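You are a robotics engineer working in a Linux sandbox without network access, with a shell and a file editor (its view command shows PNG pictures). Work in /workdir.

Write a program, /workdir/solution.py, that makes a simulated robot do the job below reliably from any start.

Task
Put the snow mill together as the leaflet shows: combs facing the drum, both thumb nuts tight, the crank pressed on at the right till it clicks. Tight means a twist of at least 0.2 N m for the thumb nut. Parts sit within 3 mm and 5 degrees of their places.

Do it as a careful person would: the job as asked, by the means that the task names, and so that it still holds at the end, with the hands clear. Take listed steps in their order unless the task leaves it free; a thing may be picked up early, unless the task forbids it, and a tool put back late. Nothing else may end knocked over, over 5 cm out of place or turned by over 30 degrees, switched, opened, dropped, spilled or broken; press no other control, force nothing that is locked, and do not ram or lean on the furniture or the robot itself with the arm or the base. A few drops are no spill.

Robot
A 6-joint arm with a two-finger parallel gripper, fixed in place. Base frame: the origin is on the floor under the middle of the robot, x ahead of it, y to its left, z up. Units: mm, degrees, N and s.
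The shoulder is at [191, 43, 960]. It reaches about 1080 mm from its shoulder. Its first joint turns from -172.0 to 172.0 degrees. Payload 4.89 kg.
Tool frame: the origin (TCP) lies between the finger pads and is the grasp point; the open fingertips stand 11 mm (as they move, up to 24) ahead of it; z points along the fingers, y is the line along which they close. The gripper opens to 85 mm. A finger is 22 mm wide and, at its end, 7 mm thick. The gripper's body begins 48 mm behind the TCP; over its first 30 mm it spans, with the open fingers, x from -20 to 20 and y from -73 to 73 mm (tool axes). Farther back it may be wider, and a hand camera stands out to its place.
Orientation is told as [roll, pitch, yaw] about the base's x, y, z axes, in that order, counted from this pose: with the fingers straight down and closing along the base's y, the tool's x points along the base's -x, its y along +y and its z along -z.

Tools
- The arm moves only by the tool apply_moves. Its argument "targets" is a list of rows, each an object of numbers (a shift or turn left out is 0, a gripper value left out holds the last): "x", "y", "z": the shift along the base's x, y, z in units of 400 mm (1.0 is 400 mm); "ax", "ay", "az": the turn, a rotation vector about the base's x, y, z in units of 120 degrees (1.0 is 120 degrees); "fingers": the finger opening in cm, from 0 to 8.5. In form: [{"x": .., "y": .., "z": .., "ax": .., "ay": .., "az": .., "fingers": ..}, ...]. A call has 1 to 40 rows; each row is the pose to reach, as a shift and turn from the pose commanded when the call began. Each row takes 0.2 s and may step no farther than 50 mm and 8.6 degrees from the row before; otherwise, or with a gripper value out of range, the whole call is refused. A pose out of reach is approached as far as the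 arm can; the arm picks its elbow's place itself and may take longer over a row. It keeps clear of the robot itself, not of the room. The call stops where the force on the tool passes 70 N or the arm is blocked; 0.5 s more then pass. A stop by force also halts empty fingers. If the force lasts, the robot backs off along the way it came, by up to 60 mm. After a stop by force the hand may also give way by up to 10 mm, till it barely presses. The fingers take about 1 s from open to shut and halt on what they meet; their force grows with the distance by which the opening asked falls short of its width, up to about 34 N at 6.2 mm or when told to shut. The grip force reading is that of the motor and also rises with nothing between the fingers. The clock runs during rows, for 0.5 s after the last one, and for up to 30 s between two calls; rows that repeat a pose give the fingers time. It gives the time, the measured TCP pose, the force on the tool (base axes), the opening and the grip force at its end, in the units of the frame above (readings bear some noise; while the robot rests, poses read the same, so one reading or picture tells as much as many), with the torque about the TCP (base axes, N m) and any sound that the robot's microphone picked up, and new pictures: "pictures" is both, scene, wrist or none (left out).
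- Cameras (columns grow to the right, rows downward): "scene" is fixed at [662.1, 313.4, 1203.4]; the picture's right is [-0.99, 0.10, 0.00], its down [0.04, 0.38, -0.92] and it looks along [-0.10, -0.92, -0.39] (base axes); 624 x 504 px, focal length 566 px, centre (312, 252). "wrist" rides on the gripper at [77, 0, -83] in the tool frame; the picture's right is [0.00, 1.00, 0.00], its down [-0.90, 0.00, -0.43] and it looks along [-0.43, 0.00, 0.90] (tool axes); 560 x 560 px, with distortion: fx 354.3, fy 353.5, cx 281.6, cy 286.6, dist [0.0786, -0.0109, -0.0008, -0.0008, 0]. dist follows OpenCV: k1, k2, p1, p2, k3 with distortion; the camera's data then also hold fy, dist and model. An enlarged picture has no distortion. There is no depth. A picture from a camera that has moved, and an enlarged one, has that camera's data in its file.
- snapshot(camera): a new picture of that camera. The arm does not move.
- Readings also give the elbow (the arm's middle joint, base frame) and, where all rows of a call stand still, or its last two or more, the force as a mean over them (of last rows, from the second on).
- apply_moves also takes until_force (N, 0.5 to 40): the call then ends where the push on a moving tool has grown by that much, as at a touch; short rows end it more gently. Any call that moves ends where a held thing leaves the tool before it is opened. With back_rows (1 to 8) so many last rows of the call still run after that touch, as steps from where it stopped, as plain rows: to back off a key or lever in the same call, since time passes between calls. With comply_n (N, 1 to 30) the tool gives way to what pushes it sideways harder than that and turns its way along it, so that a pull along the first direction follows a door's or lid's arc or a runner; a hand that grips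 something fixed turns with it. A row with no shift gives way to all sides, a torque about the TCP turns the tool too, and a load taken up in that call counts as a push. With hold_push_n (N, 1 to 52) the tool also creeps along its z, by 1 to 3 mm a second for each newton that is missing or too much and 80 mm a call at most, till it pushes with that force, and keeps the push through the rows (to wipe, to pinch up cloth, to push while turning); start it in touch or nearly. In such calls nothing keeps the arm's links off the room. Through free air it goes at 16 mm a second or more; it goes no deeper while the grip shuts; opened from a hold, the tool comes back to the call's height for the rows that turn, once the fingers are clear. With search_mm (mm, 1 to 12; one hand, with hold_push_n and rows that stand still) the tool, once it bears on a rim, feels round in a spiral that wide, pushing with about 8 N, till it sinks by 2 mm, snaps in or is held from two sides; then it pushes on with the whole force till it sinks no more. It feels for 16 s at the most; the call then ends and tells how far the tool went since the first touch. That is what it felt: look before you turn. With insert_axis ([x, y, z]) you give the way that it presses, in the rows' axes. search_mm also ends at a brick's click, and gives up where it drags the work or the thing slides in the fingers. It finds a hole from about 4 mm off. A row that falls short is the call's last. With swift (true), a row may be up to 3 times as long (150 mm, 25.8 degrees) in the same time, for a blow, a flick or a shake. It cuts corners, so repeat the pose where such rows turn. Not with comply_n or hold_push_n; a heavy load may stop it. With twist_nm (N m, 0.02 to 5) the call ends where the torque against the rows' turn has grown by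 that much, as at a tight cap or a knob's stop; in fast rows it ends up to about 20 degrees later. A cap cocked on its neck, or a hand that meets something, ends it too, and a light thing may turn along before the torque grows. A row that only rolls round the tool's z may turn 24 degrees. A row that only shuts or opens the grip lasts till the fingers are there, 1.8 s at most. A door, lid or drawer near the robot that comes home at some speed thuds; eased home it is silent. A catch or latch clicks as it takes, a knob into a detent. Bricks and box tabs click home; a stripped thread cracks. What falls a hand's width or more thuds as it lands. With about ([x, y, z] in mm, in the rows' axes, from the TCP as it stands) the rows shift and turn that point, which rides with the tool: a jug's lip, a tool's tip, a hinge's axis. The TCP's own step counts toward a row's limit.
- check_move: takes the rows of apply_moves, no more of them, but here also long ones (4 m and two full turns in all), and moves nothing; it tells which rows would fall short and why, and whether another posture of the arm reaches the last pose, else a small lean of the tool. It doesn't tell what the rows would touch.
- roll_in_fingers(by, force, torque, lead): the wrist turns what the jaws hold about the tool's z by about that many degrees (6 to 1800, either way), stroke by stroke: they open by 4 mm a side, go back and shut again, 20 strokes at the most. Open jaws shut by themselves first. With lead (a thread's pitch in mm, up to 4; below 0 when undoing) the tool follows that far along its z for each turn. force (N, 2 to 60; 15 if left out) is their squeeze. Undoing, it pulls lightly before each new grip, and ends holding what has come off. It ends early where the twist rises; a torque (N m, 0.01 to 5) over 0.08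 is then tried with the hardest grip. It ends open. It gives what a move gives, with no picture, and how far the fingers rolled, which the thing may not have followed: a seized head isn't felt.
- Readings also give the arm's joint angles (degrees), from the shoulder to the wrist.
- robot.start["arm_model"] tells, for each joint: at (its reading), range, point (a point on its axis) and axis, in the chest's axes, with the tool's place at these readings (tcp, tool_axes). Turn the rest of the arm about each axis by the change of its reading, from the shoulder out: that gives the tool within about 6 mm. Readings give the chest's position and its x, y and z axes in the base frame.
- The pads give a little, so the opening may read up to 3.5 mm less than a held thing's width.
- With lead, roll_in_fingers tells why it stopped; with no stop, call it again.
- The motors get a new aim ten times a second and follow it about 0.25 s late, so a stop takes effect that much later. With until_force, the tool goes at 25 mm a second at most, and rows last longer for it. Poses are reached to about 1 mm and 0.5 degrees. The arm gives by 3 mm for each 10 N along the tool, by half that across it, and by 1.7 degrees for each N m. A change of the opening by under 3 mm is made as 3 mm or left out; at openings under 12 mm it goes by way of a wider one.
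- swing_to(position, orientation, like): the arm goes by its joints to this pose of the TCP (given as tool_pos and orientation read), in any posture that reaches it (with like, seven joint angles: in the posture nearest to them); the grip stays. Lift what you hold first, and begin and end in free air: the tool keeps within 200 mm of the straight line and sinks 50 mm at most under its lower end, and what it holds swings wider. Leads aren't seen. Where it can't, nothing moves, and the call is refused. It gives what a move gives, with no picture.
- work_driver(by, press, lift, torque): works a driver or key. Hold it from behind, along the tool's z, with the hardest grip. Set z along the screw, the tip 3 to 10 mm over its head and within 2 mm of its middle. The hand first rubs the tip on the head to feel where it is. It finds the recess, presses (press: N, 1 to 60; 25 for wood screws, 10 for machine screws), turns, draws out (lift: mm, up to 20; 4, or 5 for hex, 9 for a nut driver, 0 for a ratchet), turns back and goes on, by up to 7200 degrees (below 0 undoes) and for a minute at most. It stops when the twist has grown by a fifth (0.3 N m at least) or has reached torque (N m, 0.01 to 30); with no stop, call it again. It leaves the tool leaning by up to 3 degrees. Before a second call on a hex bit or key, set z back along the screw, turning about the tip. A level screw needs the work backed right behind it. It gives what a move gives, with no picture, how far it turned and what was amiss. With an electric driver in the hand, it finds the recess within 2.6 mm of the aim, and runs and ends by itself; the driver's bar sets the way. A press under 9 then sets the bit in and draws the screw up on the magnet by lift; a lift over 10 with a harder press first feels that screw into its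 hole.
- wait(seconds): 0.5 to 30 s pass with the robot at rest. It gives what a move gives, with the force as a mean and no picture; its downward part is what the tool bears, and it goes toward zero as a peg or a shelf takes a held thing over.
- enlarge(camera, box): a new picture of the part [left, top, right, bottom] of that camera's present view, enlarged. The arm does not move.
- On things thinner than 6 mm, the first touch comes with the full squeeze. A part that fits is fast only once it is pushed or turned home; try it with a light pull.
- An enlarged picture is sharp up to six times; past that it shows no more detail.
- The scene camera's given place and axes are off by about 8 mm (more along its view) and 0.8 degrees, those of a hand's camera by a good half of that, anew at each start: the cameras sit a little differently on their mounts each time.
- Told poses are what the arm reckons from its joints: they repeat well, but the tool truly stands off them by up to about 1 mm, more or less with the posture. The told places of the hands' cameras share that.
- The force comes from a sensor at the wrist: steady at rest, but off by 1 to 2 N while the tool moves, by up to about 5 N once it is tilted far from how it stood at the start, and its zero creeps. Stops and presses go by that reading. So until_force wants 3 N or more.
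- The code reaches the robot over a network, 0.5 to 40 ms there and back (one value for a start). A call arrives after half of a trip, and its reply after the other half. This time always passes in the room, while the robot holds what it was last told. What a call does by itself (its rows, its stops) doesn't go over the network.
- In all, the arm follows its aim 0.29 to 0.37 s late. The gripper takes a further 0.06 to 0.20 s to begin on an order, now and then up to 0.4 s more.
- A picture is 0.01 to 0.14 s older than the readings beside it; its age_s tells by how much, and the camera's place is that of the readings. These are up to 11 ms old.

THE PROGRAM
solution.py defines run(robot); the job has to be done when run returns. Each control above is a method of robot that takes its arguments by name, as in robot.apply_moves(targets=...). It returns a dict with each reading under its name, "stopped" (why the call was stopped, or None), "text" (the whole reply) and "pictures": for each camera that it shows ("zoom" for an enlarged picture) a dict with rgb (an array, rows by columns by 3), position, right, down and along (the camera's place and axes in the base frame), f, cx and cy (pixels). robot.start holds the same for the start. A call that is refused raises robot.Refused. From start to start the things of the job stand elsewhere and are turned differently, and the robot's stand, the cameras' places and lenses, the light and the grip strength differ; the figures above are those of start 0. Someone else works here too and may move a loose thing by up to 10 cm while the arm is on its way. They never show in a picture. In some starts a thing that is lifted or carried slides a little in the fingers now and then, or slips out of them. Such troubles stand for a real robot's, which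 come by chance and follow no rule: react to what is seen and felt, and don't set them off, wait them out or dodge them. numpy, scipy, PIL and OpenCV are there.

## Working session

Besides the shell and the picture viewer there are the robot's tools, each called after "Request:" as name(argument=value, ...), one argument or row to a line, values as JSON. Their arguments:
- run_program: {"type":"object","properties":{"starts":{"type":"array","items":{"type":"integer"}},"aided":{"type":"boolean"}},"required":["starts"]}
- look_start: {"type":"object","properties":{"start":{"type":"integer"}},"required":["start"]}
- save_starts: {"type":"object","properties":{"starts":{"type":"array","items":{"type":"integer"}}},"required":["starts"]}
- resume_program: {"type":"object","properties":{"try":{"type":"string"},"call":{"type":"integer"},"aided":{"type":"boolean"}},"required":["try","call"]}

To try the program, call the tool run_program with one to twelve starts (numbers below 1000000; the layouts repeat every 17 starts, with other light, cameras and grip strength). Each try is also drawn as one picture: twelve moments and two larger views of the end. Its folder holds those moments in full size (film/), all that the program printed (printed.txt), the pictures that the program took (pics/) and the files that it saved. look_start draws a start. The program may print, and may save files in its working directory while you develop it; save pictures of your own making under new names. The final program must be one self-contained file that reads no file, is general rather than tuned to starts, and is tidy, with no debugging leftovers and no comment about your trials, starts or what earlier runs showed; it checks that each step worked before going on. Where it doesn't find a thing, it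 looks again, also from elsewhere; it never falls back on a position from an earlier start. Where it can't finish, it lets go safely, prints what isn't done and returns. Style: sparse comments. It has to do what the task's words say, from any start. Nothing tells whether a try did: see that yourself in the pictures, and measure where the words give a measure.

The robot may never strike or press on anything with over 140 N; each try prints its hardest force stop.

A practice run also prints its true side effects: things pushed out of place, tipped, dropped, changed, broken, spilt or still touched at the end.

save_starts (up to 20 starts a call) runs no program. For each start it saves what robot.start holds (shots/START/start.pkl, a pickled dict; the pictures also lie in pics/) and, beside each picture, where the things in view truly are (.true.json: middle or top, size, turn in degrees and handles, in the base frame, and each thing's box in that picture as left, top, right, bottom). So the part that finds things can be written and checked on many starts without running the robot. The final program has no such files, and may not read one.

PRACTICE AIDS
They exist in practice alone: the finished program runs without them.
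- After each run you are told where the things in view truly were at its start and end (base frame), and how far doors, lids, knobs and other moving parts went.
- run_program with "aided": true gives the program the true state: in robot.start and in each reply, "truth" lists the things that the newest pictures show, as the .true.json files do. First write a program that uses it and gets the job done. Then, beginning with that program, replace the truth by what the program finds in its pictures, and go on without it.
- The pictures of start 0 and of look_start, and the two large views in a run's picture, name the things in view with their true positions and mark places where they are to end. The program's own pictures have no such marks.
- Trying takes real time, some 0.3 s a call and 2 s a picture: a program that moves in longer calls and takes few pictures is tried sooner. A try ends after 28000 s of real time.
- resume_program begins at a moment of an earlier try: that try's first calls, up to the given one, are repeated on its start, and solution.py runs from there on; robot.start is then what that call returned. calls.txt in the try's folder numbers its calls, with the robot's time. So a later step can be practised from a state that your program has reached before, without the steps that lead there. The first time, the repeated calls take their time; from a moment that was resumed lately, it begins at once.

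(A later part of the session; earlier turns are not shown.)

```bash
cd /workdir; cat src/d_kinds.py; cat src/e_bench.py | head -220
```

```text
# ---------------------------------------------------------------- parts and grasps

# hold: the part's pose in the tool frame
Grasp = collections.namedtuple("Grasp", "hold width cost")
ROUND = 45, 65, 90, 115, 135, 160, 180


def turns(step, axis="yaw"):
    return [pose(**{axis: angle}) for angle in range(0, 360, step)]


def pinch(at, width, depths, yaw=0.0, leans=range(0, 43, 6), cost=0.0, flipped=0.0):
    """Grasps from above that close along y turned by yaw, the fingertips so deep past the given point."""
    return [Grasp(inv(pose(*at, yaw + flip) @ pose(pitch=lean) @ DOWN @ pose(z=depth - fingertip(width))), width,
                  cost + extra + 1.5 * rank)
            for rank, depth in enumerate(depths) for flip, extra in ((0, 0), (180, flipped))
            for lean in sorted({*leans, *(-a for a in leans)})]


def resting(model, *attitudes):
    """The poses of a model that lies on the table at each (pitch, roll)."""
    poses = [pose(pitch=pitch, roll=roll) for pitch, roll in attitudes]
    return [raised(T, -carry(T, model.corners)[:, 2].min()) for T in poses]


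def all_round(model):
    """Poses of a model that touches the table, at attitudes close enough for a search."""
    step = np.clip(640 / model.radius, 12, 22)
    return resting(model, *((pitch, roll) for pitch in np.arange(-84, 85, step)
                            for roll in np.arange(0, 360, step / np.cos(np.radians(pitch)))))


def top_and_bottom(height, leans):
    """Grasps that close on the top and the bottom of a part that lies on its side."""
    return [g._replace(hold=g.hold @ pose(roll=90)) for g in pinch((0, -height / 2, 0), height, [3], 0, leans, 10)]


def block_grasps(height):
    """Grasps that turn a fallen bearing or keeper over, or take one by its end where room is short."""
    return (pinch((0, 0, height / 2), 19.2, [3, 0], 90, ROUND, 9) + pinch((0, 0, height / 2), 32, [3, 0], 0, ROUND, 9)
            + top_and_bottom(height, (0, 25, 65, 90)) + pinch((0, 15, height / 2), 19.2, [3], 90, range(0, 25, 6), 16))


def flange_grasps():
    """Grasps on an upturned hopper's wall and flange that the fingers can leave once it lies on its side."""
    return [g for g in pinch((-19.5, 41.15, 2), 9.7, [9], 0, (135, 145, 158), 9) if g.hold[2, 0] < 0]


def crank_grasps(side):
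    """Grasps over a crank's length and by its hub, arm or knob, as it lies on one side or the other."""
    grasps = (pinch((12, side * 30.6, 0), 82.8, [4.5], 180, [0], flipped=20)
              + pinch((3.5, 0, 0), 22, [5], 180, (0, 10), 12) + pinch((19.6, side * 32, 0), 5, [5], 90, (0, 12), 12)
              + pinch((43, side * 64.6, 0), 21.8, [4], 180, (0, 12, 24), 30))
    return [g._replace(hold=g.hold @ pose(roll=90 - 90 * side)) for g in grasps]


class Kind:
    """A sort of part. Twins are the turns that leave it the same, mimics those that nearly do.
    Fallen are the other ways it can be laid down, from the nearest to upright on, leaning those that are askew.
    Its mark is the piece that tells it from look-alikes, by its colour or by its outline beside the body."""

    def __init__(self, name, model, count, grasps=(), twins=(np.eye(4),), mimics=(), period=360,
                 lying=np.eye(4), fallen=(), leaning=(), mark=None, body=None, colour=None, sure=0.4):
        self.name, self.model, self.count, self.grasps = name, model, count, grasps
        self.twins, self.mimics, self.period = twins, mimics, period
        self.lying, self.attitudes, self.leaning = lying, (lying, *fallen), leaning
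        self.mark, self.body, self.colour, self.sure = mark or model, body, colour, sure

    def marked(self, views, T, others):
        """1 if the pictures show the mark of such a part at this pose, down to 0.5 if they do not."""
        if self.body and self.body.hides(self.mark.middle[None], carry(inv(T), T[:3, 3] + 900 * UP))[0]:
            return 0.9
        if self.colour:
            return np.interp(self.colour(*colours(views, self.mark, T, others)), (0.05, 0.3), (0.5, 1))
        if self.body:
            _, score = best_match(views, self.mark, T, T[None], [*others, (self.body, T)], 0.8)
            return np.interp(score, (0.1, 0.3), (0.5, 1))
        return 1.0


class Part:
    def __init__(self, kind, T):
        self.kind, self.pose, self.seated = kind, T, False


HOPPERS = Kind("hopper", HOPPER, 1,
               pinch((0, 0, 40), 78, [8], 90) + pinch((0, 0, 40), 78, [8], cost=1)
               + pinch((0, 0, 34), 78, [-5], 0, [55], 9) + flange_grasps(),
               turns(180), period=180, fallen=resting(HOPPER, (110.4, 0), (0, 180)), sure=0.5)
# An upturned lid or screen is stood on its edge, past the tipping point, and sinks flat by itself.
LIDS = Kind("lid", LID, 1,
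            [g for yaw in range(0, 90, 15) for g in pinch((0, 0, 22), 21.6, [6], yaw)]
            + pinch((0, 0, 9.7), 82, [-12], 0, [90], 9) + pinch((0, 0, 9.7), 82, [6], 0, [163], 9),
            turns(90), period=90, fallen=resting(LID, (34, 0), (145.8, 0), (180, 0)),
            mark=Model(LID.solids[2:]), body=Model(LID.solids[:2]), colour=dark, sure=0.62)
DRAWERS = Kind("drawer", DRAWER, 1,
               pinch((0, -57.5, 33), 12, [12, 6], -90, flipped=20)
               + pinch((0, -63, 36), 12, [6], -90, cost=3, flipped=20)
               + pinch((0, -60, 29), 12, [6], -90, (45, 135, 165), 9)
               + [g for yaw in (90, 180, 270)
                  for g in pinch(carry(pose(yaw=yaw), (0, -42.6, 45)), 2.8, [9], yaw, range(0, 49, 12), 15)],
               mimics=turns(90)[1:], fallen=resting(DRAWER, (0, -90), (90, 0), (-90, 0), (0, 180)),
               mark=Model(DRAWER.solids[1:]), body=Model(DRAWER.solids[:1]), sure=0.55)
SCREENS = Kind("screen", SCREEN, 1,
               pinch((0, -58.5, 13), 11.2, [8, 5], -90, flipped=20)
               + pinch((0, -63, 11), 11.2, [3], -90, [112], 9) + pinch((0, -66, 11), 11.2, [3], -90, [160], 9),
               mimics=turns(90)[1:], fallen=resting(SCREEN, (0, -55), (0, -168.5)),
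               mark=Model(SCREEN.solids[2:]), colour=dark, sure=0.55)
RESTS = Kind("drum rest", REST, 1, twins=turns(180), period=180, sure=0.42)
DRUMS = Kind("drum", DRUM, 1, pinch((0, 0, 0), 71, [-5.7], 90, [0]), turns(12, "roll"), turns(180)[1:],
             leaning=[pose(z=z, pitch=a) for z, a in ((40, 0), (28, 15), (28, -15), (48, 30), (48, -30))],
             lying=pose(z=17), mark=Model([rod(5, 59, 77, axis=0)]), colour=brassy, sure=0.3)
CRANKS = Kind("crank", CRANK, 1, crank_grasps(1) + crank_grasps(-1),
              lying=pose(z=10.6, pitch=-2.35, roll=-1.1), fallen=[pose(z=10.6, pitch=-2.35, roll=181.1)],
              mark=Model(CRANK.solids[2:3]), colour=dark, sure=0.44)
COMBS = Kind("comb", COMB, 2,
             pinch((0, 0, 55), 4, [4, 1], 0, (0, 10, 20))
             + pinch((0, 10.5, 14), 46, [0], 90, (45, 65, 90, 115), 9)
             + pinch((0, 0, 25), 79, [4], 90, (45, 55, 85, 110), 9),
             mimics=turns(180)[1:], fallen=resting(COMB, (0, 90), (0, -110.6), (0, -90)),
             leaning=resting(COMB, (0, 62), (0, 112), (0, -62)), sure=0.4)
NUTS = Kind("thumb nut", NUT, 2,
            pinch((0, 0, 15), 27.2, [4], 0, (0, 4, 8, 16, 30)) + pinch((0, 0, 12.4), 27.2, [4, -1.5], 0, ROUND, 9)
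            + top_and_bottom(19, [0]),
            turns(15), period=8, fallen=[pose(z=12.6, roll=90), pose(z=19, roll=180)],
            leaning=[pose(z=4.9, roll=45.3)], colour=brassy, sure=0.58)
BEARINGS = Kind("bearing", BEARING, 2,
                pinch((0, 0, 9), 19.2, [4, 1], 90) + pinch((0, 0, 9), 32, [4, 1], cost=5) + block_grasps(16),
                turns(180), period=180, fallen=resting(BEARING, (90, 0), (0, 90), (0, 180)), colour=brassy, sure=0.42)
KEEPERS = Kind("keeper", KEEPER, 2,
               pinch((0, 0, 15), 19.2, [1, 0], 90) + pinch((0, 0, 15), 32, [4], cost=5) + block_grasps(19.4),
               turns(180), period=180, fallen=resting(KEEPER, (90, 0), (0, 90), (0, 180)), colour=dark, sure=0.38)
KINDS = HOPPERS, LIDS, DRAWERS, SCREENS, RESTS, DRUMS, CRANKS, COMBS, NUTS, BEARINGS, KEEPERS


# ---------------------------------------------------------------- the bench

WORKPLACE = (-450, 420), (-330, 230)  # x and y in the mill's frame


class Bench:
    """What stands where, and how to move and look around without touching it."""

    def __init__(self, robot):
        self.robot, self.arm = robot, Arm(robot)
        self.kin = self.arm.kin
        self.mill = self.leaflet = self.ground = self.held = self.hold = None
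        self.parts = []

    def things(self, without=()):
        fixed = [(MILL, self.mill), (LEAFLET, self.leaflet), (NEXT_BENCH, self.mill)]
        loose = [(p.kind.model, p.pose) for p in self.parts if p is not self.held and p not in without]
        return [(model, T) for model, T in fixed + loose if T is not None]

    def table(self):
        return TABLE if self.mill is None else self.mill[2, 3]

    def load(self):
        return [(self.held.kind.model, self.hold)] if self.held else []

    def slack(self):
        """How far the held part can slide before it leaves the fingertips."""
        points = carry(self.hold, self.held.kind.model.frame)
        return fingertip(self.arm.width) - points[np.abs(points[:, 0]) < 12, 2].min(initial=fingertip(self.arm.width))

    def sagged(self):
        """The load as it may hang after sliding in the fingers."""
        return [(model, pose(z=self.slack() - 3, pitch=np.clip(-lever / 3.5, -15, 15)) @ hold)
                for model, hold in self.load() for lever in carry(hold, model.middle)[:1]]

    def room(self, tool, width, things, load=(), limit=12.0):
        """The least room around the hand, its load and the arm's links."""
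        balls, least = self.kin.links(tool), limit
        for model, T in [(gripper(width), tool)] + [(model, tool @ hold) for model, hold in load]:
            for other, O in things:
                least = clearance(model, T, other, O, least)
        for other, O in things:
            least = other.nearness(carry(inv(O), balls), least + 50) - 50
        return min(least, balls[:, 2].min() - self.table() - 50)

    def height(self, tool, width, load=()):
        """How far the hand and its load are over the table."""
        return min(carry(tool @ hold, model.corners)[:, 2].min()
                   for model, hold in [(gripper(width), np.eye(4)), *load]) - self.table()

    def harm(self, tools):
        """How bad a fall of the load from each of these poses would be: from high up, onto something, off the table."""
        model = self.held.kind.model
        points = np.array([carry(T @ self.hold, model.frame[::1 + len(model.frame) // 60]) for T in tools])
        harm = 1 + ((points[..., 2].min(1) - self.table()) / 55) ** 2
        for other, O in self.things():
            local = carry(inv(O), points * [1, 1, 0] + [0, 0, O[2, 3]])
            distance = np.linalg.norm(local - np.clip(local, other.low, other.high), axis=2).min(1)
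            harm += np.interp(distance, *(((0, 60), (8, 0)) if other is MILL else ((0, 25), (5, 0))))
        middles = carry(inv(self.mill), points.mean(1))[:, :2]
        inside = [cv2.pointPolygonTest(self.ground, p, True) for p in middles]
        over_tub = np.interp(np.abs(middles).max(1), (40, 55), (25, 0))
        return harm + over_tub + np.interp(inside, (-45, -10, 50), (40, 4, 0))

    def low_way(self, start, goal, clear):
        """The stops of the least harmful way for a load over a lattice, or None. clear(A, B) tells if a leg is free."""
        a, b = self.kin.split(start), self.kin.split(goal)
        ahead, (low, high) = (b - a)[:3] * [1, 1, 0], sorted((a[2], b[2]))
        count, across = int(np.linalg.norm(ahead) // 45) + 1, 45 * unit(cross(ahead, UP))
        levels = {low, low + 15, low + 35, *np.arange(low + 60, high - 10, 30), *(high + np.array([0, 12, 26, 46]))}
        stops = [start, goal]
        for share in np.arange(-2, count + 3) / count:
            middle = self.kin.join(np.r_[a[:3] + share * ahead, (a + np.clip(share, 0, 1) * (b - a))[3:]])
            stops += [shifted(middle, side * across + [0, 0, z - a[2]]) for side in range(-4, 5) for z in levels]
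        places, harm = np.array(stops)[:, :3, 3], self.harm(stops)
        lengths = cdist(places, places)
        costs = csr_matrix((lengths + 1) * (harm + harm[:, None]) * (lengths < 80))
        free = functools.lru_cache(None)(lambda j, k: clear(stops[j], stops[k]))
        for _ in range(300):
            before, chain = csgraph.dijkstra(costs, indices=1, return_predecessors=True)[1], [0]
            while chain[-1] > 1 or len(chain) == 1:
                chain.append(before[chain[-1]])
            if chain[-1] != 1:
                break
            blocked = [k for k in chain[1:-1] if not free(k, k)]
            legs = [] if blocked else [(j, k) for j, k in zip(chain, chain[1:]) if not free(j, k)]
            if not blocked and not legs:
                return [self.kin.nearest(stops[k]) for k in chain[1:-1]]
            costs.data[np.isin(costs.indices, blocked)] = np.inf
            for j, k in legs:
                costs[j, k] = costs[k, j] = np.inf
        return None

    def routes(self, goal):
        """Ways to the goal: low, straight, over the top or round about; those that keep well clear come first."""
        def room(T):
            below = [9 + clearance(model, T @ hold, *thing, 3) for model, hold in sagged for thing in things]
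            return min(self.room(T, self.arm.width, things, load), self.height(T, self.arm.width, load), *below)

        def leg(A, B):
            return [self.kin.nearest(T) for T in self.kin.line(A, B, 13, 5)]

        def spare(poses, enough):
            """The least room on the way. Right over either end it need not be more than at that end."""
            least = 12.0
            for T in poses:
                free = room(T) if self.kin.reaches(T, 0) else 0
                if not any(free > own - 1 and np.hypot(*(T - E)[:2, 3]) < 10 and gap(T, E)[1] < 3 for E, own in ends):
                    least = min(least, free)
                if least < enough:
                    break
            return least

        def detours():
            if load and np.hypot(*(goal - start)[:2, 3]) > 40:
                yield self.low_way(start, goal, lambda A, B: spare(leg(A, B), 11.9) > 11.9) or ()
            yield ()
            for rise in (0, 15, 30, 50, 80, 130, 190, 260):
                yield [shifted(T, [0, 0, max(start[2, 3], goal[2, 3]) + rise - T[2, 3]]) for T in (start, goal)]
            for shifts in np.random.default_rng(0).uniform((-140, -140, 0), (140, 140, 160), (150, 2, 3)):
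                if max((least for least, _ in tight), default=0) < 2.5:
                    yield [self.kin.nearest(shifted(T, shift)) for T, shift in zip((start, goal), shifts)]

        start, things, load, sagged, tight = self.arm.tool, self.things(), self.load(), self.sagged(), []
        ends, stride = [(T, room(T)) for T in (start, goal)], 2 if load else 3
        for between in detours():
            stops = [start, *between, goal]
            legs = [leg(A, B) for A, B in zip(stops, stops[1:]) if sum(gap(A, B)) > 0.5]
            path = [T for poses in legs for T in poses[:-1][stride - 1::stride] + poses[-1:]] or [goal]
            least = spare(itertools.chain(*legs), 1.5)
            if least > 11.9:
                yield path
            elif least >= 1.5:
                tight.append((least, path))
        yield from (path for _, path in sorted(tight, key=lambda t: -t[0]))

    def travel(self, goal):
        for path in self.routes(goal):
            if self.arm.can_pass(path):
                return self.arm.go(*path, step=44)
        raise Failed("no clear way for the hand")

    def outlooks(self, point, distance, slant=0.0, roll=None):
        """Tool poses from which the hand camera sees this point, those nearest the slant and the wrist's roll first."""
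        roll, options = self.kin.solve(self.arm.tool).roll if roll is None else roll, []
        for lean, yaw, share in itertools.product((25.5, 13, 0, -15), range(0, 360, 15), (1.0, 0.8)):
            turned = pose(yaw=yaw, pitch=lean) @ DOWN
            T = shifted(turned, point - carry(turned @ self.arm.mount, [0, 0, distance * share]))
            if self.kin.reaches(T, 6) and np.hypot(*(T[:3, 3] - self.kin.foot)[:2]) > 430:
                cost = abs(25.5 - lean - slant) * 6 + abs(self.kin.solve(T).roll - roll) * 0.3 + (1 - share) * 400
                options.append((cost, T))
        things = self.things()
        for _, T in sorted(options, key=lambda o: o[0]):
            if self.room(T, self.arm.width, things, self.load(), 25) >= 25:
                yield T

    def look_at(self, point, reach, distance, slant=0.0, roll=None):
        """A picture of the table within reach of a point, or None if the arm cannot get one."""
        for T in itertools.islice(self.outlooks(point, distance, slant, roll), 4):
            try:
                self.travel(T)
            except Failed:
                continue
            return self.picture(point + reach * np.array([[1, 0, 0], [-1, 0, 0], [0, 1, 0], [0, -1, 0]])
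                                @ pose(yaw=heading(T))[:3, :3].T)
        return None

    def picture(self, points=None):
        self.arm.rest()
        return self.arm.picture(points)

    def close_up(self, model, T, margin=10.0):
        return self.picture(carry(T, list(itertools.product(*zip(model.low - margin, model.high + margin)))))

    def in_sight(self, model, T, others, tool):
        """The length of a model's edges that the hand camera would see from this pose."""
        camera = tool @ self.arm.mount
        index = model.showing(carry(inv(T), camera[:3, 3]))
        points = carry(T, model.points[index])
        local = carry(inv(camera), points)
        seen = np.abs(local[:, :2]).max(1) < 0.7 * local[:, 2]
        for other, O in [*others, (gripper(self.arm.width), tool)]:
            seen[seen] = ~other.hides(carry(inv(O), points[seen]), carry(inv(O), camera[:3, 3]), 0.2)
        return model.weights[index][seen].sum()

    def inspect(self, model, T, others, slants=()):
        """A close picture of a placed model: from elsewhere if slants are given or too little of it shows from here."""
        if slants or self.in_sight(model, T, others, self.arm.tool) < 70:
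            tools = [U for slant in slants or (0, 35)
                     for U in itertools.islice(self.outlooks(carry(T, model.middle), 210, slant), 24)
                     if gap(U, self.arm.tool)[1] > 25]
            if tools:
                self.travel(max(tools, key=lambda U: self.in_sight(model, T, others, U)))
        return self.close_up(model, T)

    def scene(self):
        picture = self.robot.snapshot(camera="scene")["pictures"]["scene"]
        camera = pose(*picture["position"])
        camera[:3, :3] = np.c_[picture["right"], picture["down"], picture["along"]]
        return View(picture, camera)

    def spot_mill(self, view):
        """The mill's rough pose from the teal patches of a picture, or None."""
        patches = cv2.morphologyEx(np.uint8(teal(view.rgb)), cv2.MORPH_OPEN, np.ones((5, 5)))
        _, _, stats, centres = cv2.connectedComponentsWithStats(patches)
        spots, found = [], [(0.45, None)]
        for area, centre in zip(stats[1:, 4], centres[1:]):
            ray = view.camera[:3, :3] @ np.r_[(centre - view.centre) / view.f, 1]
            depth = (TABLE + 65 - view.camera[2, 3]) / min(ray[2], -1e-3)
            spot = view.camera[:3, 3] + depth * ray
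            if np.hypot(*spot[:2]) < 1150:
                spots.append((area * depth ** 2, *spot[:2]))
        for _, x, y in sorted(spots, reverse=True)[:2]:
            plan = TableMap([view], pose(x, y, TABLE), (-150, 150), (-150, 150))
            for T, flip in itertools.product(plan.find(MILL, np.eye(4), 180, 4), (0, 180)):
                T = T @ pose(yaw=flip)
                T = best_match([view], MILL, T, T @ grid((0, 6, 2), (1, 6, 2), (2, 8, 4), (5, 3, 1.5)), blur=1.5)[0]
                T, support = refine([view], MILL, T, [5, 5, 5, 0.1, 0.1, 3], reaches=(3, 2, 1))
```

```bash
cd /workdir; sed -n 221,440p src/e_bench.py
```

```text
                facing = T[:2, 1] @ T[:2, 3] > 0
                found.append((support + 0.08 * facing, T))
        return max(found, key=lambda f: f[0])[1]

    def spot_leaflet(self, views):
        T, mill = self.mill @ pose(0, 185), [(MILL, self.mill)]
        outlines = [Outline(view, LEAFLET, T, hand=False, border=-5000) for view in views]
        for search, blur in ((grid((0, 200, 10), (1, 100, 6), (5, 12, 2)), 4),
                             (grid((0, 10, 2), (1, 6, 1), (5, 2, 0.5)), 1)):
            T = (T @ search)[np.argmax(sum(o.match(T @ search, blur) for o in outlines))]
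        self.leaflet = refine(views, LEAFLET, T, [4, 4, 1, 0.3, 0.1, 1], mill, (4, 2))[0]

    def find_mill(self):
        """Spots the mill with the room's camera or by looking round, and then from above."""
        while self.kin.solve(self.arm.tool).swing < MAST_SWING + 3:
            axis = pose(*self.kin.foot)
            self.arm.go(axis @ pose(yaw=4) @ inv(axis) @ self.arm.tool)
        points = (carry(pose(yaw=swing), [780, 0, TABLE]) for swing in (-45, -20, -70, 10, 45, 75))
        for view in itertools.chain([self.scene()], (self.look_at(point, 380, 520) for point in points)):
            self.mill = self.spot_mill(view) if view else None
            if self.mill is not None:
                break
        else:
            raise Failed("the mill is not in sight")
        self.spot_leaflet([view])
        for slant in (0, 15, 25):
            near = self.look_at(carry(self.mill, [0, 0, 60]), 230, 330, slant)
            mill = self.spot_mill(near) if near else None
            if mill is not None:
                self.mill = mill
                return self.spot_leaflet([view, near])

    def calibrate(self):
        arm, views, pads = self.arm, [], []
        facing = self.kin.solve(shifted(DOWN, self.mill[:3, 3]))
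        outline = carry(self.mill, list(itertools.product((-55, 55), (-75, 75), (70, 135))))
        for roll, height in ((150, 175), (100, 250), (45, 175), (-45, 175), (-80, 250), (-135, 175)):
            T = shifted(pose(yaw=facing.roll - roll) @ DOWN, carry(self.mill, [0, 0, height]))
            self.travel(self.kin.nearest(T))
            views.append(self.picture(outline))
        self.travel(self.kin.nearest(shifted(arm.tool, self.mill[:3, :3] @ [0, -130, 20])))
        for width in (24, 50, OPEN):
            arm.grip(width)
            tips = itertools.product((-14, 14), (-width / 2 - 12, width / 2 + 12), (-22, 26))
            pads.append(self.picture(carry(arm.tool, list(tips))))
        mill, mount, support = calibration(views, pads, self.mill, arm.mount)
        trace("CAL", untwist(mill), untwist(inv(MOUNT) @ mount), support)
        if support < 0.6:
            raise Failed("the pictures of the mill do not agree")
        self.mill, arm.mount = mill, mount

    def weigh(self, kind, T, views, others, reach=2.0):
        """The pose near T of a part that lies on the table, and how well the pictures bear it out."""
        search = grid((0, reach, 1), (1, reach, 1), (5, 2 + reach, 2))
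        T, score = best_match(views, kind.model, T, around(kind.model, T, search), others, 0.8)
        if score < kind.sure / 2:
            return T, score / 2
        T = refine(views, kind.model, T, [1.5, 1.5, 0.3, 0.05, 0.05, 3], others, (1.5, 0.8, 0.4, 0.2))[0]
        return T, best_match(views, kind.model, T, T[None], others)[1]

    def review(self, views, parts=None, share=0.3):
        """Forgets the loose parts that these pictures do not show in their places, if that share should show."""
        for part in parts or [p for p in self.parts if not p.seated]:
            model, others = part.kind.model, self.things([part])
            if sum(Outline(v, model, part.pose, others).weights.sum() for v in views) > share * model.weights.sum():
                T, score = self.weigh(part.kind, part.pose, views, others)
                trace("  review", part.kind.name, round(score, 2), untwist(inv(part.pose) @ T))
                part.pose = T
                if score < 0.85 * part.kind.sure:
                    self.parts.remove(part)

    def fits_in(self, kind, T):
        """Whether a part at this pose would be a new one in the workplace, not a known thing or a leaflet's picture."""
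        (x, y), place = (carry(inv(origin) @ T, kind.model.middle)[:2] for origin in (self.leaflet, self.mill))
        astray = np.any(place != np.clip(place, *np.transpose(WORKPLACE)))
        if astray or abs(x) < 230 and y > -8 or np.abs(place).max() < 48:
            return False
        return all(clearance(kind.model, T, other, O, 0) > (-1.5 if other in (kind.model, MILL) else -4)
                   and (other is not kind.model or apart(other, T, O) > 14)
                   for other, O in self.things())

    def candidates(self, kind, views, plan, lyings, batch, askew=0, near=None):
        """The places where these pictures may show a part, as (score, pose), the best first.
        So many of them are also tried askew; close to the pose near, any attitude is."""
        def weigh(T, reach=2.0):
            T, score = self.weigh(kind, T, views, known, reach)
            if score > kind.sure / 2:
                seen = sum(Outline(view, model, T, known).weights.sum() for view in views if view.shows(model, T))
                score *= kind.marked(views, T, known)
                score *= min(1, seen / model.weights[model.showing(carry(inv(T), T[:3, 3] + [3, 2, 900]))].sum())
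            return score, T

        def best_first(found):
            return sorted(found, key=lambda f: -f[0])

        def close(poses):
            return [T for T in poses if near is None or apart(model, T, near) < 60]

        model, known, tumbled = kind.model, self.things(), []
        guesses = [T for lying in lyings
                   for T in plan.find(model, lying, kind.period if lying is kind.lying else 360, batch.stop)[batch]]
        if kind is DRUMS:
            guesses += [p.pose @ pose(z=33) @ flip for p in self.parts if p.kind is RESTS for flip in turns(180)]
        if near is not None:
            guesses.append(near)
            tumbled = close(T for lying in all_round(model) for T in plan.find(model, lying, 360, 3))
            tumbled.sort(key=lambda T: -best_match(views, model, T, T[None], known, 0.8)[1])
        found = best_first(map(weigh, close(guesses)))
        found = best_first(found + [weigh(T @ turn, 4) for _, T in found[:3] for turn in kind.mimics if T[2, 2] > 0.9])
        if askew and found and model.radius < 30:
            x, y, _ = carry(found[0][1], model.middle)
            found = best_first(found + [weigh(placed(model, lying, x, y, self.table(), yaw), 4)
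                                        for lying in lyings for yaw in range(0, 360, 15)])
        for T in [T for _, T in found[:askew]] + tumbled[:askew]:
            score, T = weigh(propped(views, model, T, known), 0)
            if carry(T, model.corners)[:, 2].min() > self.table() - 2.5:
                found.append((0.88 * score, T))
        trace("  search", kind.name, len(views), np.array([(s, T[2, 2]) for s, T in best_first(found)[:5]]).T); trace()
        return best_first(found)

    def missing(self):
        return [kind for kind in KINDS if sum(p.kind is kind for p in self.parts) < kind.count]

    def search(self, views):
        """Adds the missing parts that these pictures show standing on the table. Gives the doubtful ones."""
        plan, finds = None, []
        for kind in self.missing():
            if plan is None or kind in (COMBS, NUTS):
                plan = TableMap(views, self.mill, *WORKPLACE, self.things())
            for batch in (slice(24), slice(24, 160)):
                for score, T in self.candidates(kind, views, plan, [kind.lying], batch):
                    if score > kind.sure and kind in self.missing() and self.fits_in(kind, T):
                        self.parts.append(Part(kind, T))
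                        finds.append((score, self.parts[-1]))
                if kind not in self.missing():
                    break
        return [part for score, part in finds if score < 1.3 * part.kind.sure]

    def take_stock(self, views):
        """Searches the pictures, adding close ones of the doubtful finds, till no find is disproved."""
        for _ in range(4):
            doubtful = self.search(views)
            for part in doubtful:
                views.append(self.inspect(part.kind.model, part.pose, self.things([part]), [25]))
                self.review(views[-1:], [part], 0.05)
            if all(part in self.parts for part in doubtful):
                return

    def seek(self, kind, views, xs, ys, count, askew, near=None):
        """Where on a patch these pictures may show a missing part, lying in any way, as (score, pose)."""
        if not views:
            return []
        covers = [(TOWER if model is MILL else model, T) for model, T in self.things() if model is not REST]
        plan, lyings = TableMap(views, self.mill, xs, ys, covers), (*kind.attitudes, *kind.leaning)
        return [(score, T) for score, T in self.candidates(kind, views, plan, lyings, slice(count), askew, near)
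                if score > 0.5 * kind.sure and self.fits_in(kind, T)]

    def leads(self, kind, views, xs, ys):
        """Rough poses for a missing part, first where the pictures show something that is not accounted for."""
        clumps = [self.mill @ placed(kind.model, kind.lying, x, y, 0, 0)
                  for x, y in TableMap(views, self.mill, xs, ys, self.things()).clumps()
                  if self.ground is not None and cv2.pointPolygonTest(self.ground, (x, y), True) > -25][:2]
        poses = [T for _, T in self.seek(kind, views, xs, ys, 40, 3)] + clumps
        trace("  clumps", [carry(inv(self.mill), T[:3, 3]).round() for T in clumps])
        return sorted(poses, key=lambda T: all(apart(kind.model, T, U) > 35 for U in clumps))

    def hunt(self, views, xs, ys, checked):
        """Looks closely at the places of a patch where a missing part may lie, but for those checked before."""
        for kind in self.missing():
            model, best, surest, limit = kind.model, None, 0.85 * kind.sure, len(checked) + 4
            for T in self.leads(kind, views, xs, ys):
                if surest > 1.25 * kind.sure or len(checked) == limit:
                    break
                if all(other is not kind or apart(model, T, U) > 35 for other, U in checked):
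                    checked.append((kind, T))
                    close = self.circle(carry(T, model.middle), model.radius + 45)
                    x, y, _ = carry(inv(self.mill) @ T, model.middle)
                    for score, U in self.seek(kind, close, (x - 110, x + 110), (y - 110, y + 110), 10, 5, T):
                        if score > surest:
                            best, surest = U, score
            if best is not None:
                self.parts.append(Part(kind, best))

    def circle(self, point, reach):
        """Close pictures of a point from above and from three sides."""
        return list(filter(None, (self.look_at(point, reach, 220, slant, roll)
                                  for slant, roll in ((0, None), (25, -110), (25, 0), (25, 110)))))

    def survey(self, fallen=False):
        """Looks over the table, from above and then from other sides, till all parts are found."""
        views, checked = [], []
        for slant, shift in ((0, 0), (25, 50), (35, -50)):
            for x, y in ((0, -170), (-260, -170), (-260, 60), (0, 70), (240, 60), (240, -170)):
                views += filter(None, [self.look_at(carry(self.mill, [x + shift, y, 10]), 190, 340, slant)])
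            self.spot_leaflet(views)
            self.review(views)
            if not fallen:
                self.take_stock(views)
            if fallen or slant:
                self.hunt(views, *WORKPLACE, checked)
            if not self.missing():
                return

    def find_again(self, point):
        """Looks what has changed around a point, and then, for what is missing, all over the table."""
        views, checked, (x, y, _) = [], [], carry(inv(self.mill), point)
        for shots in (((0, 0, 0), (25, 0, -40)), ((0, 70, 30), (0, -70, 30))):
            for slant, dx, dy in shots:
                views += filter(None, [self.look_at(carry(self.mill, [x + dx, y + dy, 10]), 170, 300, slant)])
            self.review(views)
            self.hunt(views, (x - 190, x + 190), (y - 190, y + 190), checked)
            if not self.missing():
                return
        self.survey(True)
```

```bash
cd /workdir; cat src/f_hands.py
```

```text
# ---------------------------------------------------------------- picking and placing

HOVER = 72.0
LIFT = 42.0
STEEP = 58.0
AWKWARD = 15.0
SQUEEZE = 12.0
# (cost, turn) away from a square grasp, for blocks in tight places: the pads square them up
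SKEWS = sorted(((AWKWARD + abs(yaw) / 5 + abs(tip) / 2 if yaw or tip else 0, pose(yaw=yaw, pitch=tip))
                for yaw in (0, -10, 10, -20, 20) for tip in (0, -8, 8)), key=lambda skew: skew[0])

Plan = collections.namedtuple("Plan", "cost part grasp way_in opening hold way")


class Handler(Bench):
    """Picks parts up and sets them down. A way is a list of part poses in the mill's frame."""

    def __init__(self, robot):
        super().__init__(robot)
        self.reserved, self.way_out, self.gripped = [], [], 0.0
        self.doubt, self.origin, self.misses = None, None, []

    def rising(self, tool, out=UP):
        return [tool] + [self.kin.nearest(shifted(tool, rise * out)) for rise in (8, 18, 30, LIFT, HOVER)]

    def loose(self):
        return [p for p in self.parts if not p.seated and p.kind is not RESTS]

    def taking(self, part, grasp, things, skews=SKEWS[:1]):
        """The easiest way to this grasp, from above or along the fingers, as (cost, poses, opening), or None."""
        misses = sum(missed is grasp for missed in self.misses)
        shape = DRAWER_WALLS if part.kind is DRAWERS else part.kind.model
        tools = [part.pose @ twin @ inv(grasp.hold) for twin in part.kind.twins if misses < 2]
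        tools = sorted((tool for tool in tools if tilt(tool) < STEEP), key=self.kin.effort)
        for (penalty, skew), slanting, tool in itertools.product(skews, (False, True), tools):
            axes = pose(*carry(part.pose, shape.middle), heading(tool @ pose(yaw=90)))
            tool = axes @ skew @ inv(axes) @ tool
            out = -tool[:3, 2] if slanting else UP
            if self.height(tool, grasp.width) < 1.5 or not all(map(self.kin.reaches, (tool, shifted(tool, 18 * out)))):
                continue
            way_in = self.rising(tool, out)
            for cost, extra, margin in ((0, 16, 3), (2, 8, 2), (AWKWARD, 6, 1)):
                opening = min(OPEN, grasp.width + extra)
                if all(self.room(T, opening, things, limit=4) > margin
                       and clearance(gripper(opening), T, shape, part.pose, 2) > 0.7 for T in way_in):
                    return self.kin.effort(tool) + cost + penalty + 3 * (misses + slanting), way_in, opening
        return None

    def sweep(self, way, hold):
        tools = [self.mill @ T @ inv(hold) for T in way]
        return tools[:1] + self.kin.path(tools, 12)

    def passes(self, part, hold, width, way, without=(), margin=0.5):
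        """Whether the hand can bring a part along its way and let go of it there."""
        tools = self.sweep(way, hold)
        if not all(self.kin.reaches(T) and self.height(T, width) > margin for T in tools):
            return False
        things = self.things([part, *without])
        loose = [(p.kind.model, p.pose) for p in self.loose() if p is not part and p not in without]
        return (all(self.room(T, width + 5, things, limit=1) > margin for T in self.rising(tools[-1]))
                and all(self.room(T, width, things, limit=1) > margin for T in tools[::-1])
                and all(self.room(T, width, loose, [(part.kind.model, hold)], 6) > 5 for T in tools))

    def plan(self, parts, ways, without=(), steep=STEEP, limit=np.inf):
        """The cheapest plan to bring one of these parts along one of the ways, the first preferred, or None."""
        options, takes, best = [], {}, None
        for part in parts:
            for grasp in part.kind.grasps:
                least = min(tilt(part.pose @ twin @ inv(grasp.hold)) for twin in part.kind.twins)
                for (rank, way), twin in itertools.product(enumerate(ways), part.kind.twins if least < STEEP else ()):
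                    end = self.mill @ way[-1] @ inv(grasp.hold @ twin)
                    if tilt(end) < steep and self.kin.reaches(end):
                        cost = grasp.cost + least / 6 + self.kin.effort(end) + rank / 12
                        options.append((cost, least, part, grasp, grasp.hold @ twin, way))
        for cost, least, part, grasp, hold, way in sorted(options, key=lambda o: o[0]):
            if cost >= limit:
                break
            key = id(part), id(grasp)
            if key not in takes:
                askew = part.kind in (BEARINGS, KEEPERS) and grasp.width < 20 and cost + AWKWARD < limit
                takes[key] = self.taking(part, grasp, self.things([part, *without]), SKEWS if askew else SKEWS[:1])
            if takes[key]:
                effort, way_in, opening = takes[key]
                cost += effort - least / 6
                if cost < limit and self.passes(part, hold, grasp.width, way, without):
                    best, limit = Plan(cost, part, grasp, way_in, opening, hold, way), cost - 0.3
        return best

    def lose(self, part, why):
        self.parts.remove(part)
        self.held, self.doubt = None, part.pose[:3, 3]
        raise Failed(f"the {part.kind.name} {why}")

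    def check_grip(self):
        if self.held and self.arm.width < self.gripped - min(3.5, self.gripped / 2):
            self.held.pose = self.arm.tool @ self.hold
            self.lose(self.held, "slipped out of the fingers")

    def locate(self, part):
        """Corrects a lying part's pose by a close picture."""
        model, others = part.kind.model, self.things([part])
        seen, unhidden = (self.in_sight(model, part.pose, things, self.arm.tool) for things in (others, []))
        hidden = seen < 0.6 * unhidden and part.pose[2, 3] < self.table() + 50
        view = self.inspect(model, part.pose, others, (0, 35) if hidden else ())
        T, score = self.weigh(part.kind, part.pose, [view], others, 4)
        trace("  locate", part.kind.name, round(score, 2), untwist(inv(part.pose) @ T))
        if score < 0.9 * part.kind.sure:
            self.lose(part, "is no longer there")
        part.pose = T

    def pick(self, plan):
        """Looks once more, grips the part and lifts it."""
        arm, part, expected = self.arm, plan.part, plan.part.pose
        self.travel(plan.way_in[-1])
        arm.grip(OPEN if self.room(arm.tool, OPEN, self.things(), limit=6) > 5 else plan.opening)
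        self.locate(part)
        way_in = [part.pose @ inv(expected) @ T for T in plan.way_in]
        if gap(way_in[0], plan.way_in[0])[0] > 4:
            raise Failed(f"the {part.kind.name} lies otherwise than thought")
        arm.grip(plan.opening)
        if gap(arm.tool, way_in[-1])[0] > 10:
            self.travel(self.kin.nearest(way_in[-1]))
        self.way_out = [self.kin.nearest(T) for T in way_in[2:]]
        self.misses.append(plan.grasp)
        if not (arm.follow(self.way_out[-2::-1], 5, until_force=5) and self.straddle(way_in)):
            self.way_out = [T for T in self.way_out if T[2, 3] > arm.tool[2, 3]]
            self.lose(part, "is not where the fingers went for it")
        arm.grip(plan.grasp.width - SQUEEZE)
        trace("  grip", part.kind.name, arm.width, plan.grasp.width, arm.force)
        if not -min(4, plan.grasp.width / 2) < arm.width - plan.grasp.width < 2:
            arm.grip(plan.opening)
            self.lose(part, "was missed by the fingers")
        self.held, self.gripped, self.origin, self.misses = part, arm.width, inv(self.mill) @ part.pose, []
        self.hold = centred(inv(arm.tool) @ way_in[0] @ plan.hold, plan.hold)
        self.way_out = self.way_out[:1 if part.kind is DRUMS else 3]
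        self.leave()
        self.check_grip()

    def straddle(self, way_in):
        """Lowers the open fingers over the last stretch, edging sideways if one of them lands on the part."""
        for side in (0, 0.8, -0.8):
            T = way_in[0] @ pose(y=side)
            self.arm.settle(way_in[2] @ pose(y=side))
            if self.arm.feel(T, 5, 1.5):
                self.arm.settle(T)
                return True
            if gap(self.arm.tool, T)[0] < 2:
                return True
        return False

    def leave(self):
        """Takes the hand back out of a tight place."""
        way, self.way_out = self.way_out, []
        if way:
            self.arm.go(way[0], step=6)
            self.arm.go(*way[1:] or way, step=20)

    def regard(self):
        """Finds how the part sits in the fingers."""
        arm, model = self.arm, self.held.kind.model
        view, T = self.close_up(model, arm.tool @ self.hold), arm.tool @ self.hold
        self.check_grip()
        pads, found = arm.tool @ pose(z=fingertip(arm.width) - 5), [(0.85 * self.held.kind.sure, T)]
        rock, swivel = {DRUMS: (0, 0), LIDS: (14, 12), DRAWERS: (24, 0)}.get(self.held.kind, (14, 0))
        slides, guesses = grid((0, 8, 1), (2, 8, 1), (4, rock, 2), (5, swivel, 2)), [(T, 1.12)]
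        for depth, bonus in ((0, 1), (self.slack() - 8, 0.92)):
            slid = pads @ pose(z=depth) @ inv(pads) @ T
            guesses.append((best_match([view], model, slid, pads @ slides @ inv(pads) @ slid, blur=0.7)[0], bonus))
        for guess, bonus in guesses:
            U = refine([view], model, guess, [1, 0.4, 0.7, 0.6, min(2, rock), 0.6], axes=pads)[0]
            found.append((bonus * best_match([view], model, U, U[None], blur=0.4)[1], U))
        U = max(found, key=lambda f: f[0])[1]
        trace("  regard", np.array([f[0] for f in found]), untwist(inv(pads) @ U @ inv(T) @ pads), arm.force)
        self.hold = inv(arm.tool) @ U

    def mill_here(self):
        """The mill's pose as the camera sees it from where the hand stands."""
        view = self.picture(carry(self.mill, list(itertools.product((-55, 55), (-65, 65), (60, 125)))))
        others = self.things()[1:] + [(model, self.arm.tool @ hold) for model, hold in self.load()]
        T, support = refine([view], MILL, self.mill, [0.6, 0.6, 0.3, 0.05, 0.05, 0.15], others, (1.2, 0.7, 0.4, 0.2))
        trace("  mill", untwist(inv(self.mill) @ T), round(support, 2))
        return T if support > 0.4 else self.mill

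    def let_go(self, extra=6.0):
        self.check_grip()
        self.held.pose, self.held = self.arm.tool @ self.hold, None
        self.arm.grip(self.arm.width + extra)
        self.way_out = self.rising(self.arm.tool)[2:]
        self.leave()

    def spots(self, part, lying, keep_off=()):
        """Free places on the table for a part in this attitude: the roomy and the near ones first, at last any."""
        model, now, taken = part.kind.model, carry(inv(self.mill), part.pose[:3, 3])[:2], []
        places = itertools.product(range(-400, 400, 20), range(-280, 200, 20))
        places = sorted(places, key=lambda p: np.linalg.norm(p - now))
        for margin, choosy in ((45, True), (25, True), (12, True), (8, False)):
            things = self.things([part]) + list(keep_off) + (self.reserved if choosy else [])
            inset, spare = (min(model.radius - 25, 25), 50) if choosy else (-5, -30)
            for x, y in (p for p in places if cv2.pointPolygonTest(self.ground, p, True) > inset):
                post = carry(self.mill, [[x, y, 5]])
                if (any(np.hypot(x - a, y - b) < 45 for a, b in taken)
                        or self.kin.solve(shifted(DOWN, post[0])).spare.min() < spare
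                        or any(other.nearness(carry(inv(O), post), margin) < margin for other, O in things)):
                    continue
                for yaw in range(0, 360, 30):
                    T = placed(model, lying, x, y, 0, yaw)
                    if all(clearance(model, self.mill @ T, *thing, margin) >= margin for thing in things):
                        taken.append((x, y))
                        yield T

    def set_down(self, spot):
        """Lowers the held part till the table bears it."""
        arm, part = self.arm, self.held
        self.travel(self.kin.nearest(self.mill @ raised(spot, LIFT) @ inv(self.hold)))
        self.regard()
        tool, self.way_out = self.mill @ spot @ inv(self.hold), [arm.tool]
        if not arm.feel(raised(tool, 5), 5, 4):
            self.reserved.append((part.kind.model, self.mill @ spot))
            self.doubt = tool[:3, 3]
            raise Failed(f"something lies where the {part.kind.name} was to be put down")
        arm.feel(raised(tool, -1.5), 3, 0.7)
        self.let_go()
        part.pose = self.mill @ spot

    def put_back(self):
        """Sets the held part down anywhere."""
        part = self.held
        part.pose = self.arm.tool @ self.hold
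        spots = [itertools.islice(self.spots(part, lying), 100) for lying in part.kind.attitudes]
        for spot in itertools.chain(spots[0], [self.origin], *spots[1:]):
            tool = self.mill @ spot @ inv(self.hold)
            spot = raised(spot, max(0.0, 1 - self.height(tool, self.arm.width)))
            if tilt(tool) < STEEP + 15 and self.passes(part, self.hold, self.arm.width, [raised(spot, 20), spot]):
                return self.set_down(spot)
        self.set_down(self.origin)

    def prepare(self, parts, ways, steep=STEEP, limit=np.inf, patience=2):
        """A plan, after moving aside the loose parts that stand in its way, or None."""
        for _ in range(6):
            plan = self.plan(parts, ways, (), steep, limit)
            if plan or not patience:
                return plan
            plan = self.plan(parts, ways, self.loose(), steep, limit)
            if not plan:
                return None
            shapes = [(gripper(plan.opening), T) for T in plan.way_in]
            for T in self.sweep(plan.way, plan.hold):
                shapes += [(gripper(plan.grasp.width + 5), T), (plan.part.kind.model, T @ plan.hold)]
            room = {p: min(clearance(p.kind.model, p.pose, *shape, 60) for shape in shapes)
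                    for p in self.loose() if p is not plan.part}
            blockers = [p for rank, p in enumerate(sorted(room, key=room.get)) if not rank or room[p] < 5]
            if not any(self.park(p, self.spots(p, lying, shapes), patience - 1)
                       for p in blockers for lying in p.kind.attitudes):
                return None
        return None

    def park(self, part, spots, patience=1):
        """Moves a part to one of these places. Tells whether it could."""
        plan = self.prepare([part], [[raised(T, 20), T] for T in itertools.islice(spots, 36)], patience=patience)
        if plan:
            trace("park", part.kind.name, untwist(plan.way[-1]).round(), round(plan.cost, 1), round(tilt(plan.way_in[0])), (plan.way_in[2] - plan.way_in[0])[:3, 3].round(), plan.grasp.width)
            self.pick(plan)
            self.set_down(plan.way[-1])
        return bool(plan)

    def regrasp(self, part, ways, steep, limit):
        """Lays a part as its ways need it, or a stage nearer to upright. Tells whether it could."""
        def usable(*attitudes):
            return {k for k, grasp in enumerate(kind.grasps)
                    if any(tilt(T @ twin @ inv(grasp.hold)) < STEEP for T in attitudes for twin in kind.twins)}

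        def handy(spot):
            trial = Part(kind, self.mill @ spot)
            if not onward:
                return self.plan([trial], ways, [part] if hemmed_in else self.loose(), steep, limit)
            return any(self.taking(trial, kind.grasps[k], self.things([part])) for k in onward)

        kind, hemmed_in = part.kind, self.plan([part], ways, self.loose(), steep, limit)
        for lying in kind.attitudes:
            if lying[2, 2] > part.pose[2, 2] - 0.5 and usable(lying) & usable(part.pose):
                onward = usable(lying) & usable(*(T for T in kind.attitudes if T[2, 2] > lying[2, 2] + 0.5))
                if self.park(part, filter(handy, itertools.islice(self.spots(part, lying), 150))):
                    return True
                if lying is kind.lying and part.pose[2, 2] < 0.7 and self.park(part, self.spots(part, lying)):
                    return True
        return False

    def arrange(self, kind, ways, steep):
        """A plan for a part of this kind, an easy one if possible, after whatever shifting of parts that takes."""
        def at_hand():
            if not any(p.kind is kind for p in self.loose()):
                self.arm.grip(OPEN)
                self.survey(True)
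            return [p for p in self.loose() if p.kind is kind]

        for limit in (AWKWARD, np.inf):
            for _ in range(5):
                parts = at_hand()
                if not parts:
                    raise Stuck(f"the {kind.name} is not found")
                plan = self.prepare(parts, ways, steep, limit)
                if plan:
                    return plan
                if not any(self.regrasp(part, ways, steep, limit) for part in parts):
                    break
        self.doubt = parts[0].pose[:3, 3]
        raise Failed(f"no way to bring the {kind.name} to the mill")

    def fetch(self, kind, ways, steep=STEEP):
        """Brings a part of this kind to the start of one of the ways, and tells which."""
        if self.held and self.held.kind is not kind:
            self.recover()
        if not self.held:
            plan = self.arrange(kind, ways, steep)
            trace("fetch", kind.name, round(plan.cost, 1), round(tilt(plan.way_in[0])), plan.opening)
            self.pick(plan)
            ways = [plan.way]
        for way in ways:
            if self.passes(self.held, self.hold, self.arm.width, way, margin=-1.5):
                self.travel(self.mill @ way[0] @ inv(self.hold))
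                self.regard()
                if self.passes(self.held, self.hold, self.arm.width, way, margin=-1.5):
                    return way
        self.put_back()
        raise Failed(f"the {kind.name} has slid in the fingers")

    def recover(self, keep_hold=False):
        """Gets the hand clear and looks again where something is amiss."""
        self.leave()
        self.check_grip()
        if self.held and not (keep_hold and self.doubt is None):
            self.put_back()
        if self.doubt is not None:
            if self.height(self.arm.tool, self.arm.width) < HOVER:
                self.arm.go(*self.rising(self.arm.tool)[2:], step=20)
            self.arm.grip(OPEN)
            self.find_again(self.doubt)
            self.doubt = None


def centred(hold, planned):
    """A hold after the pads have squared the part up: only what lies in their plane is left of its offset."""
    return twist(untwist(hold @ inv(planned)) * [1, 0, 1, 0, 1, 0]) @ planned
```

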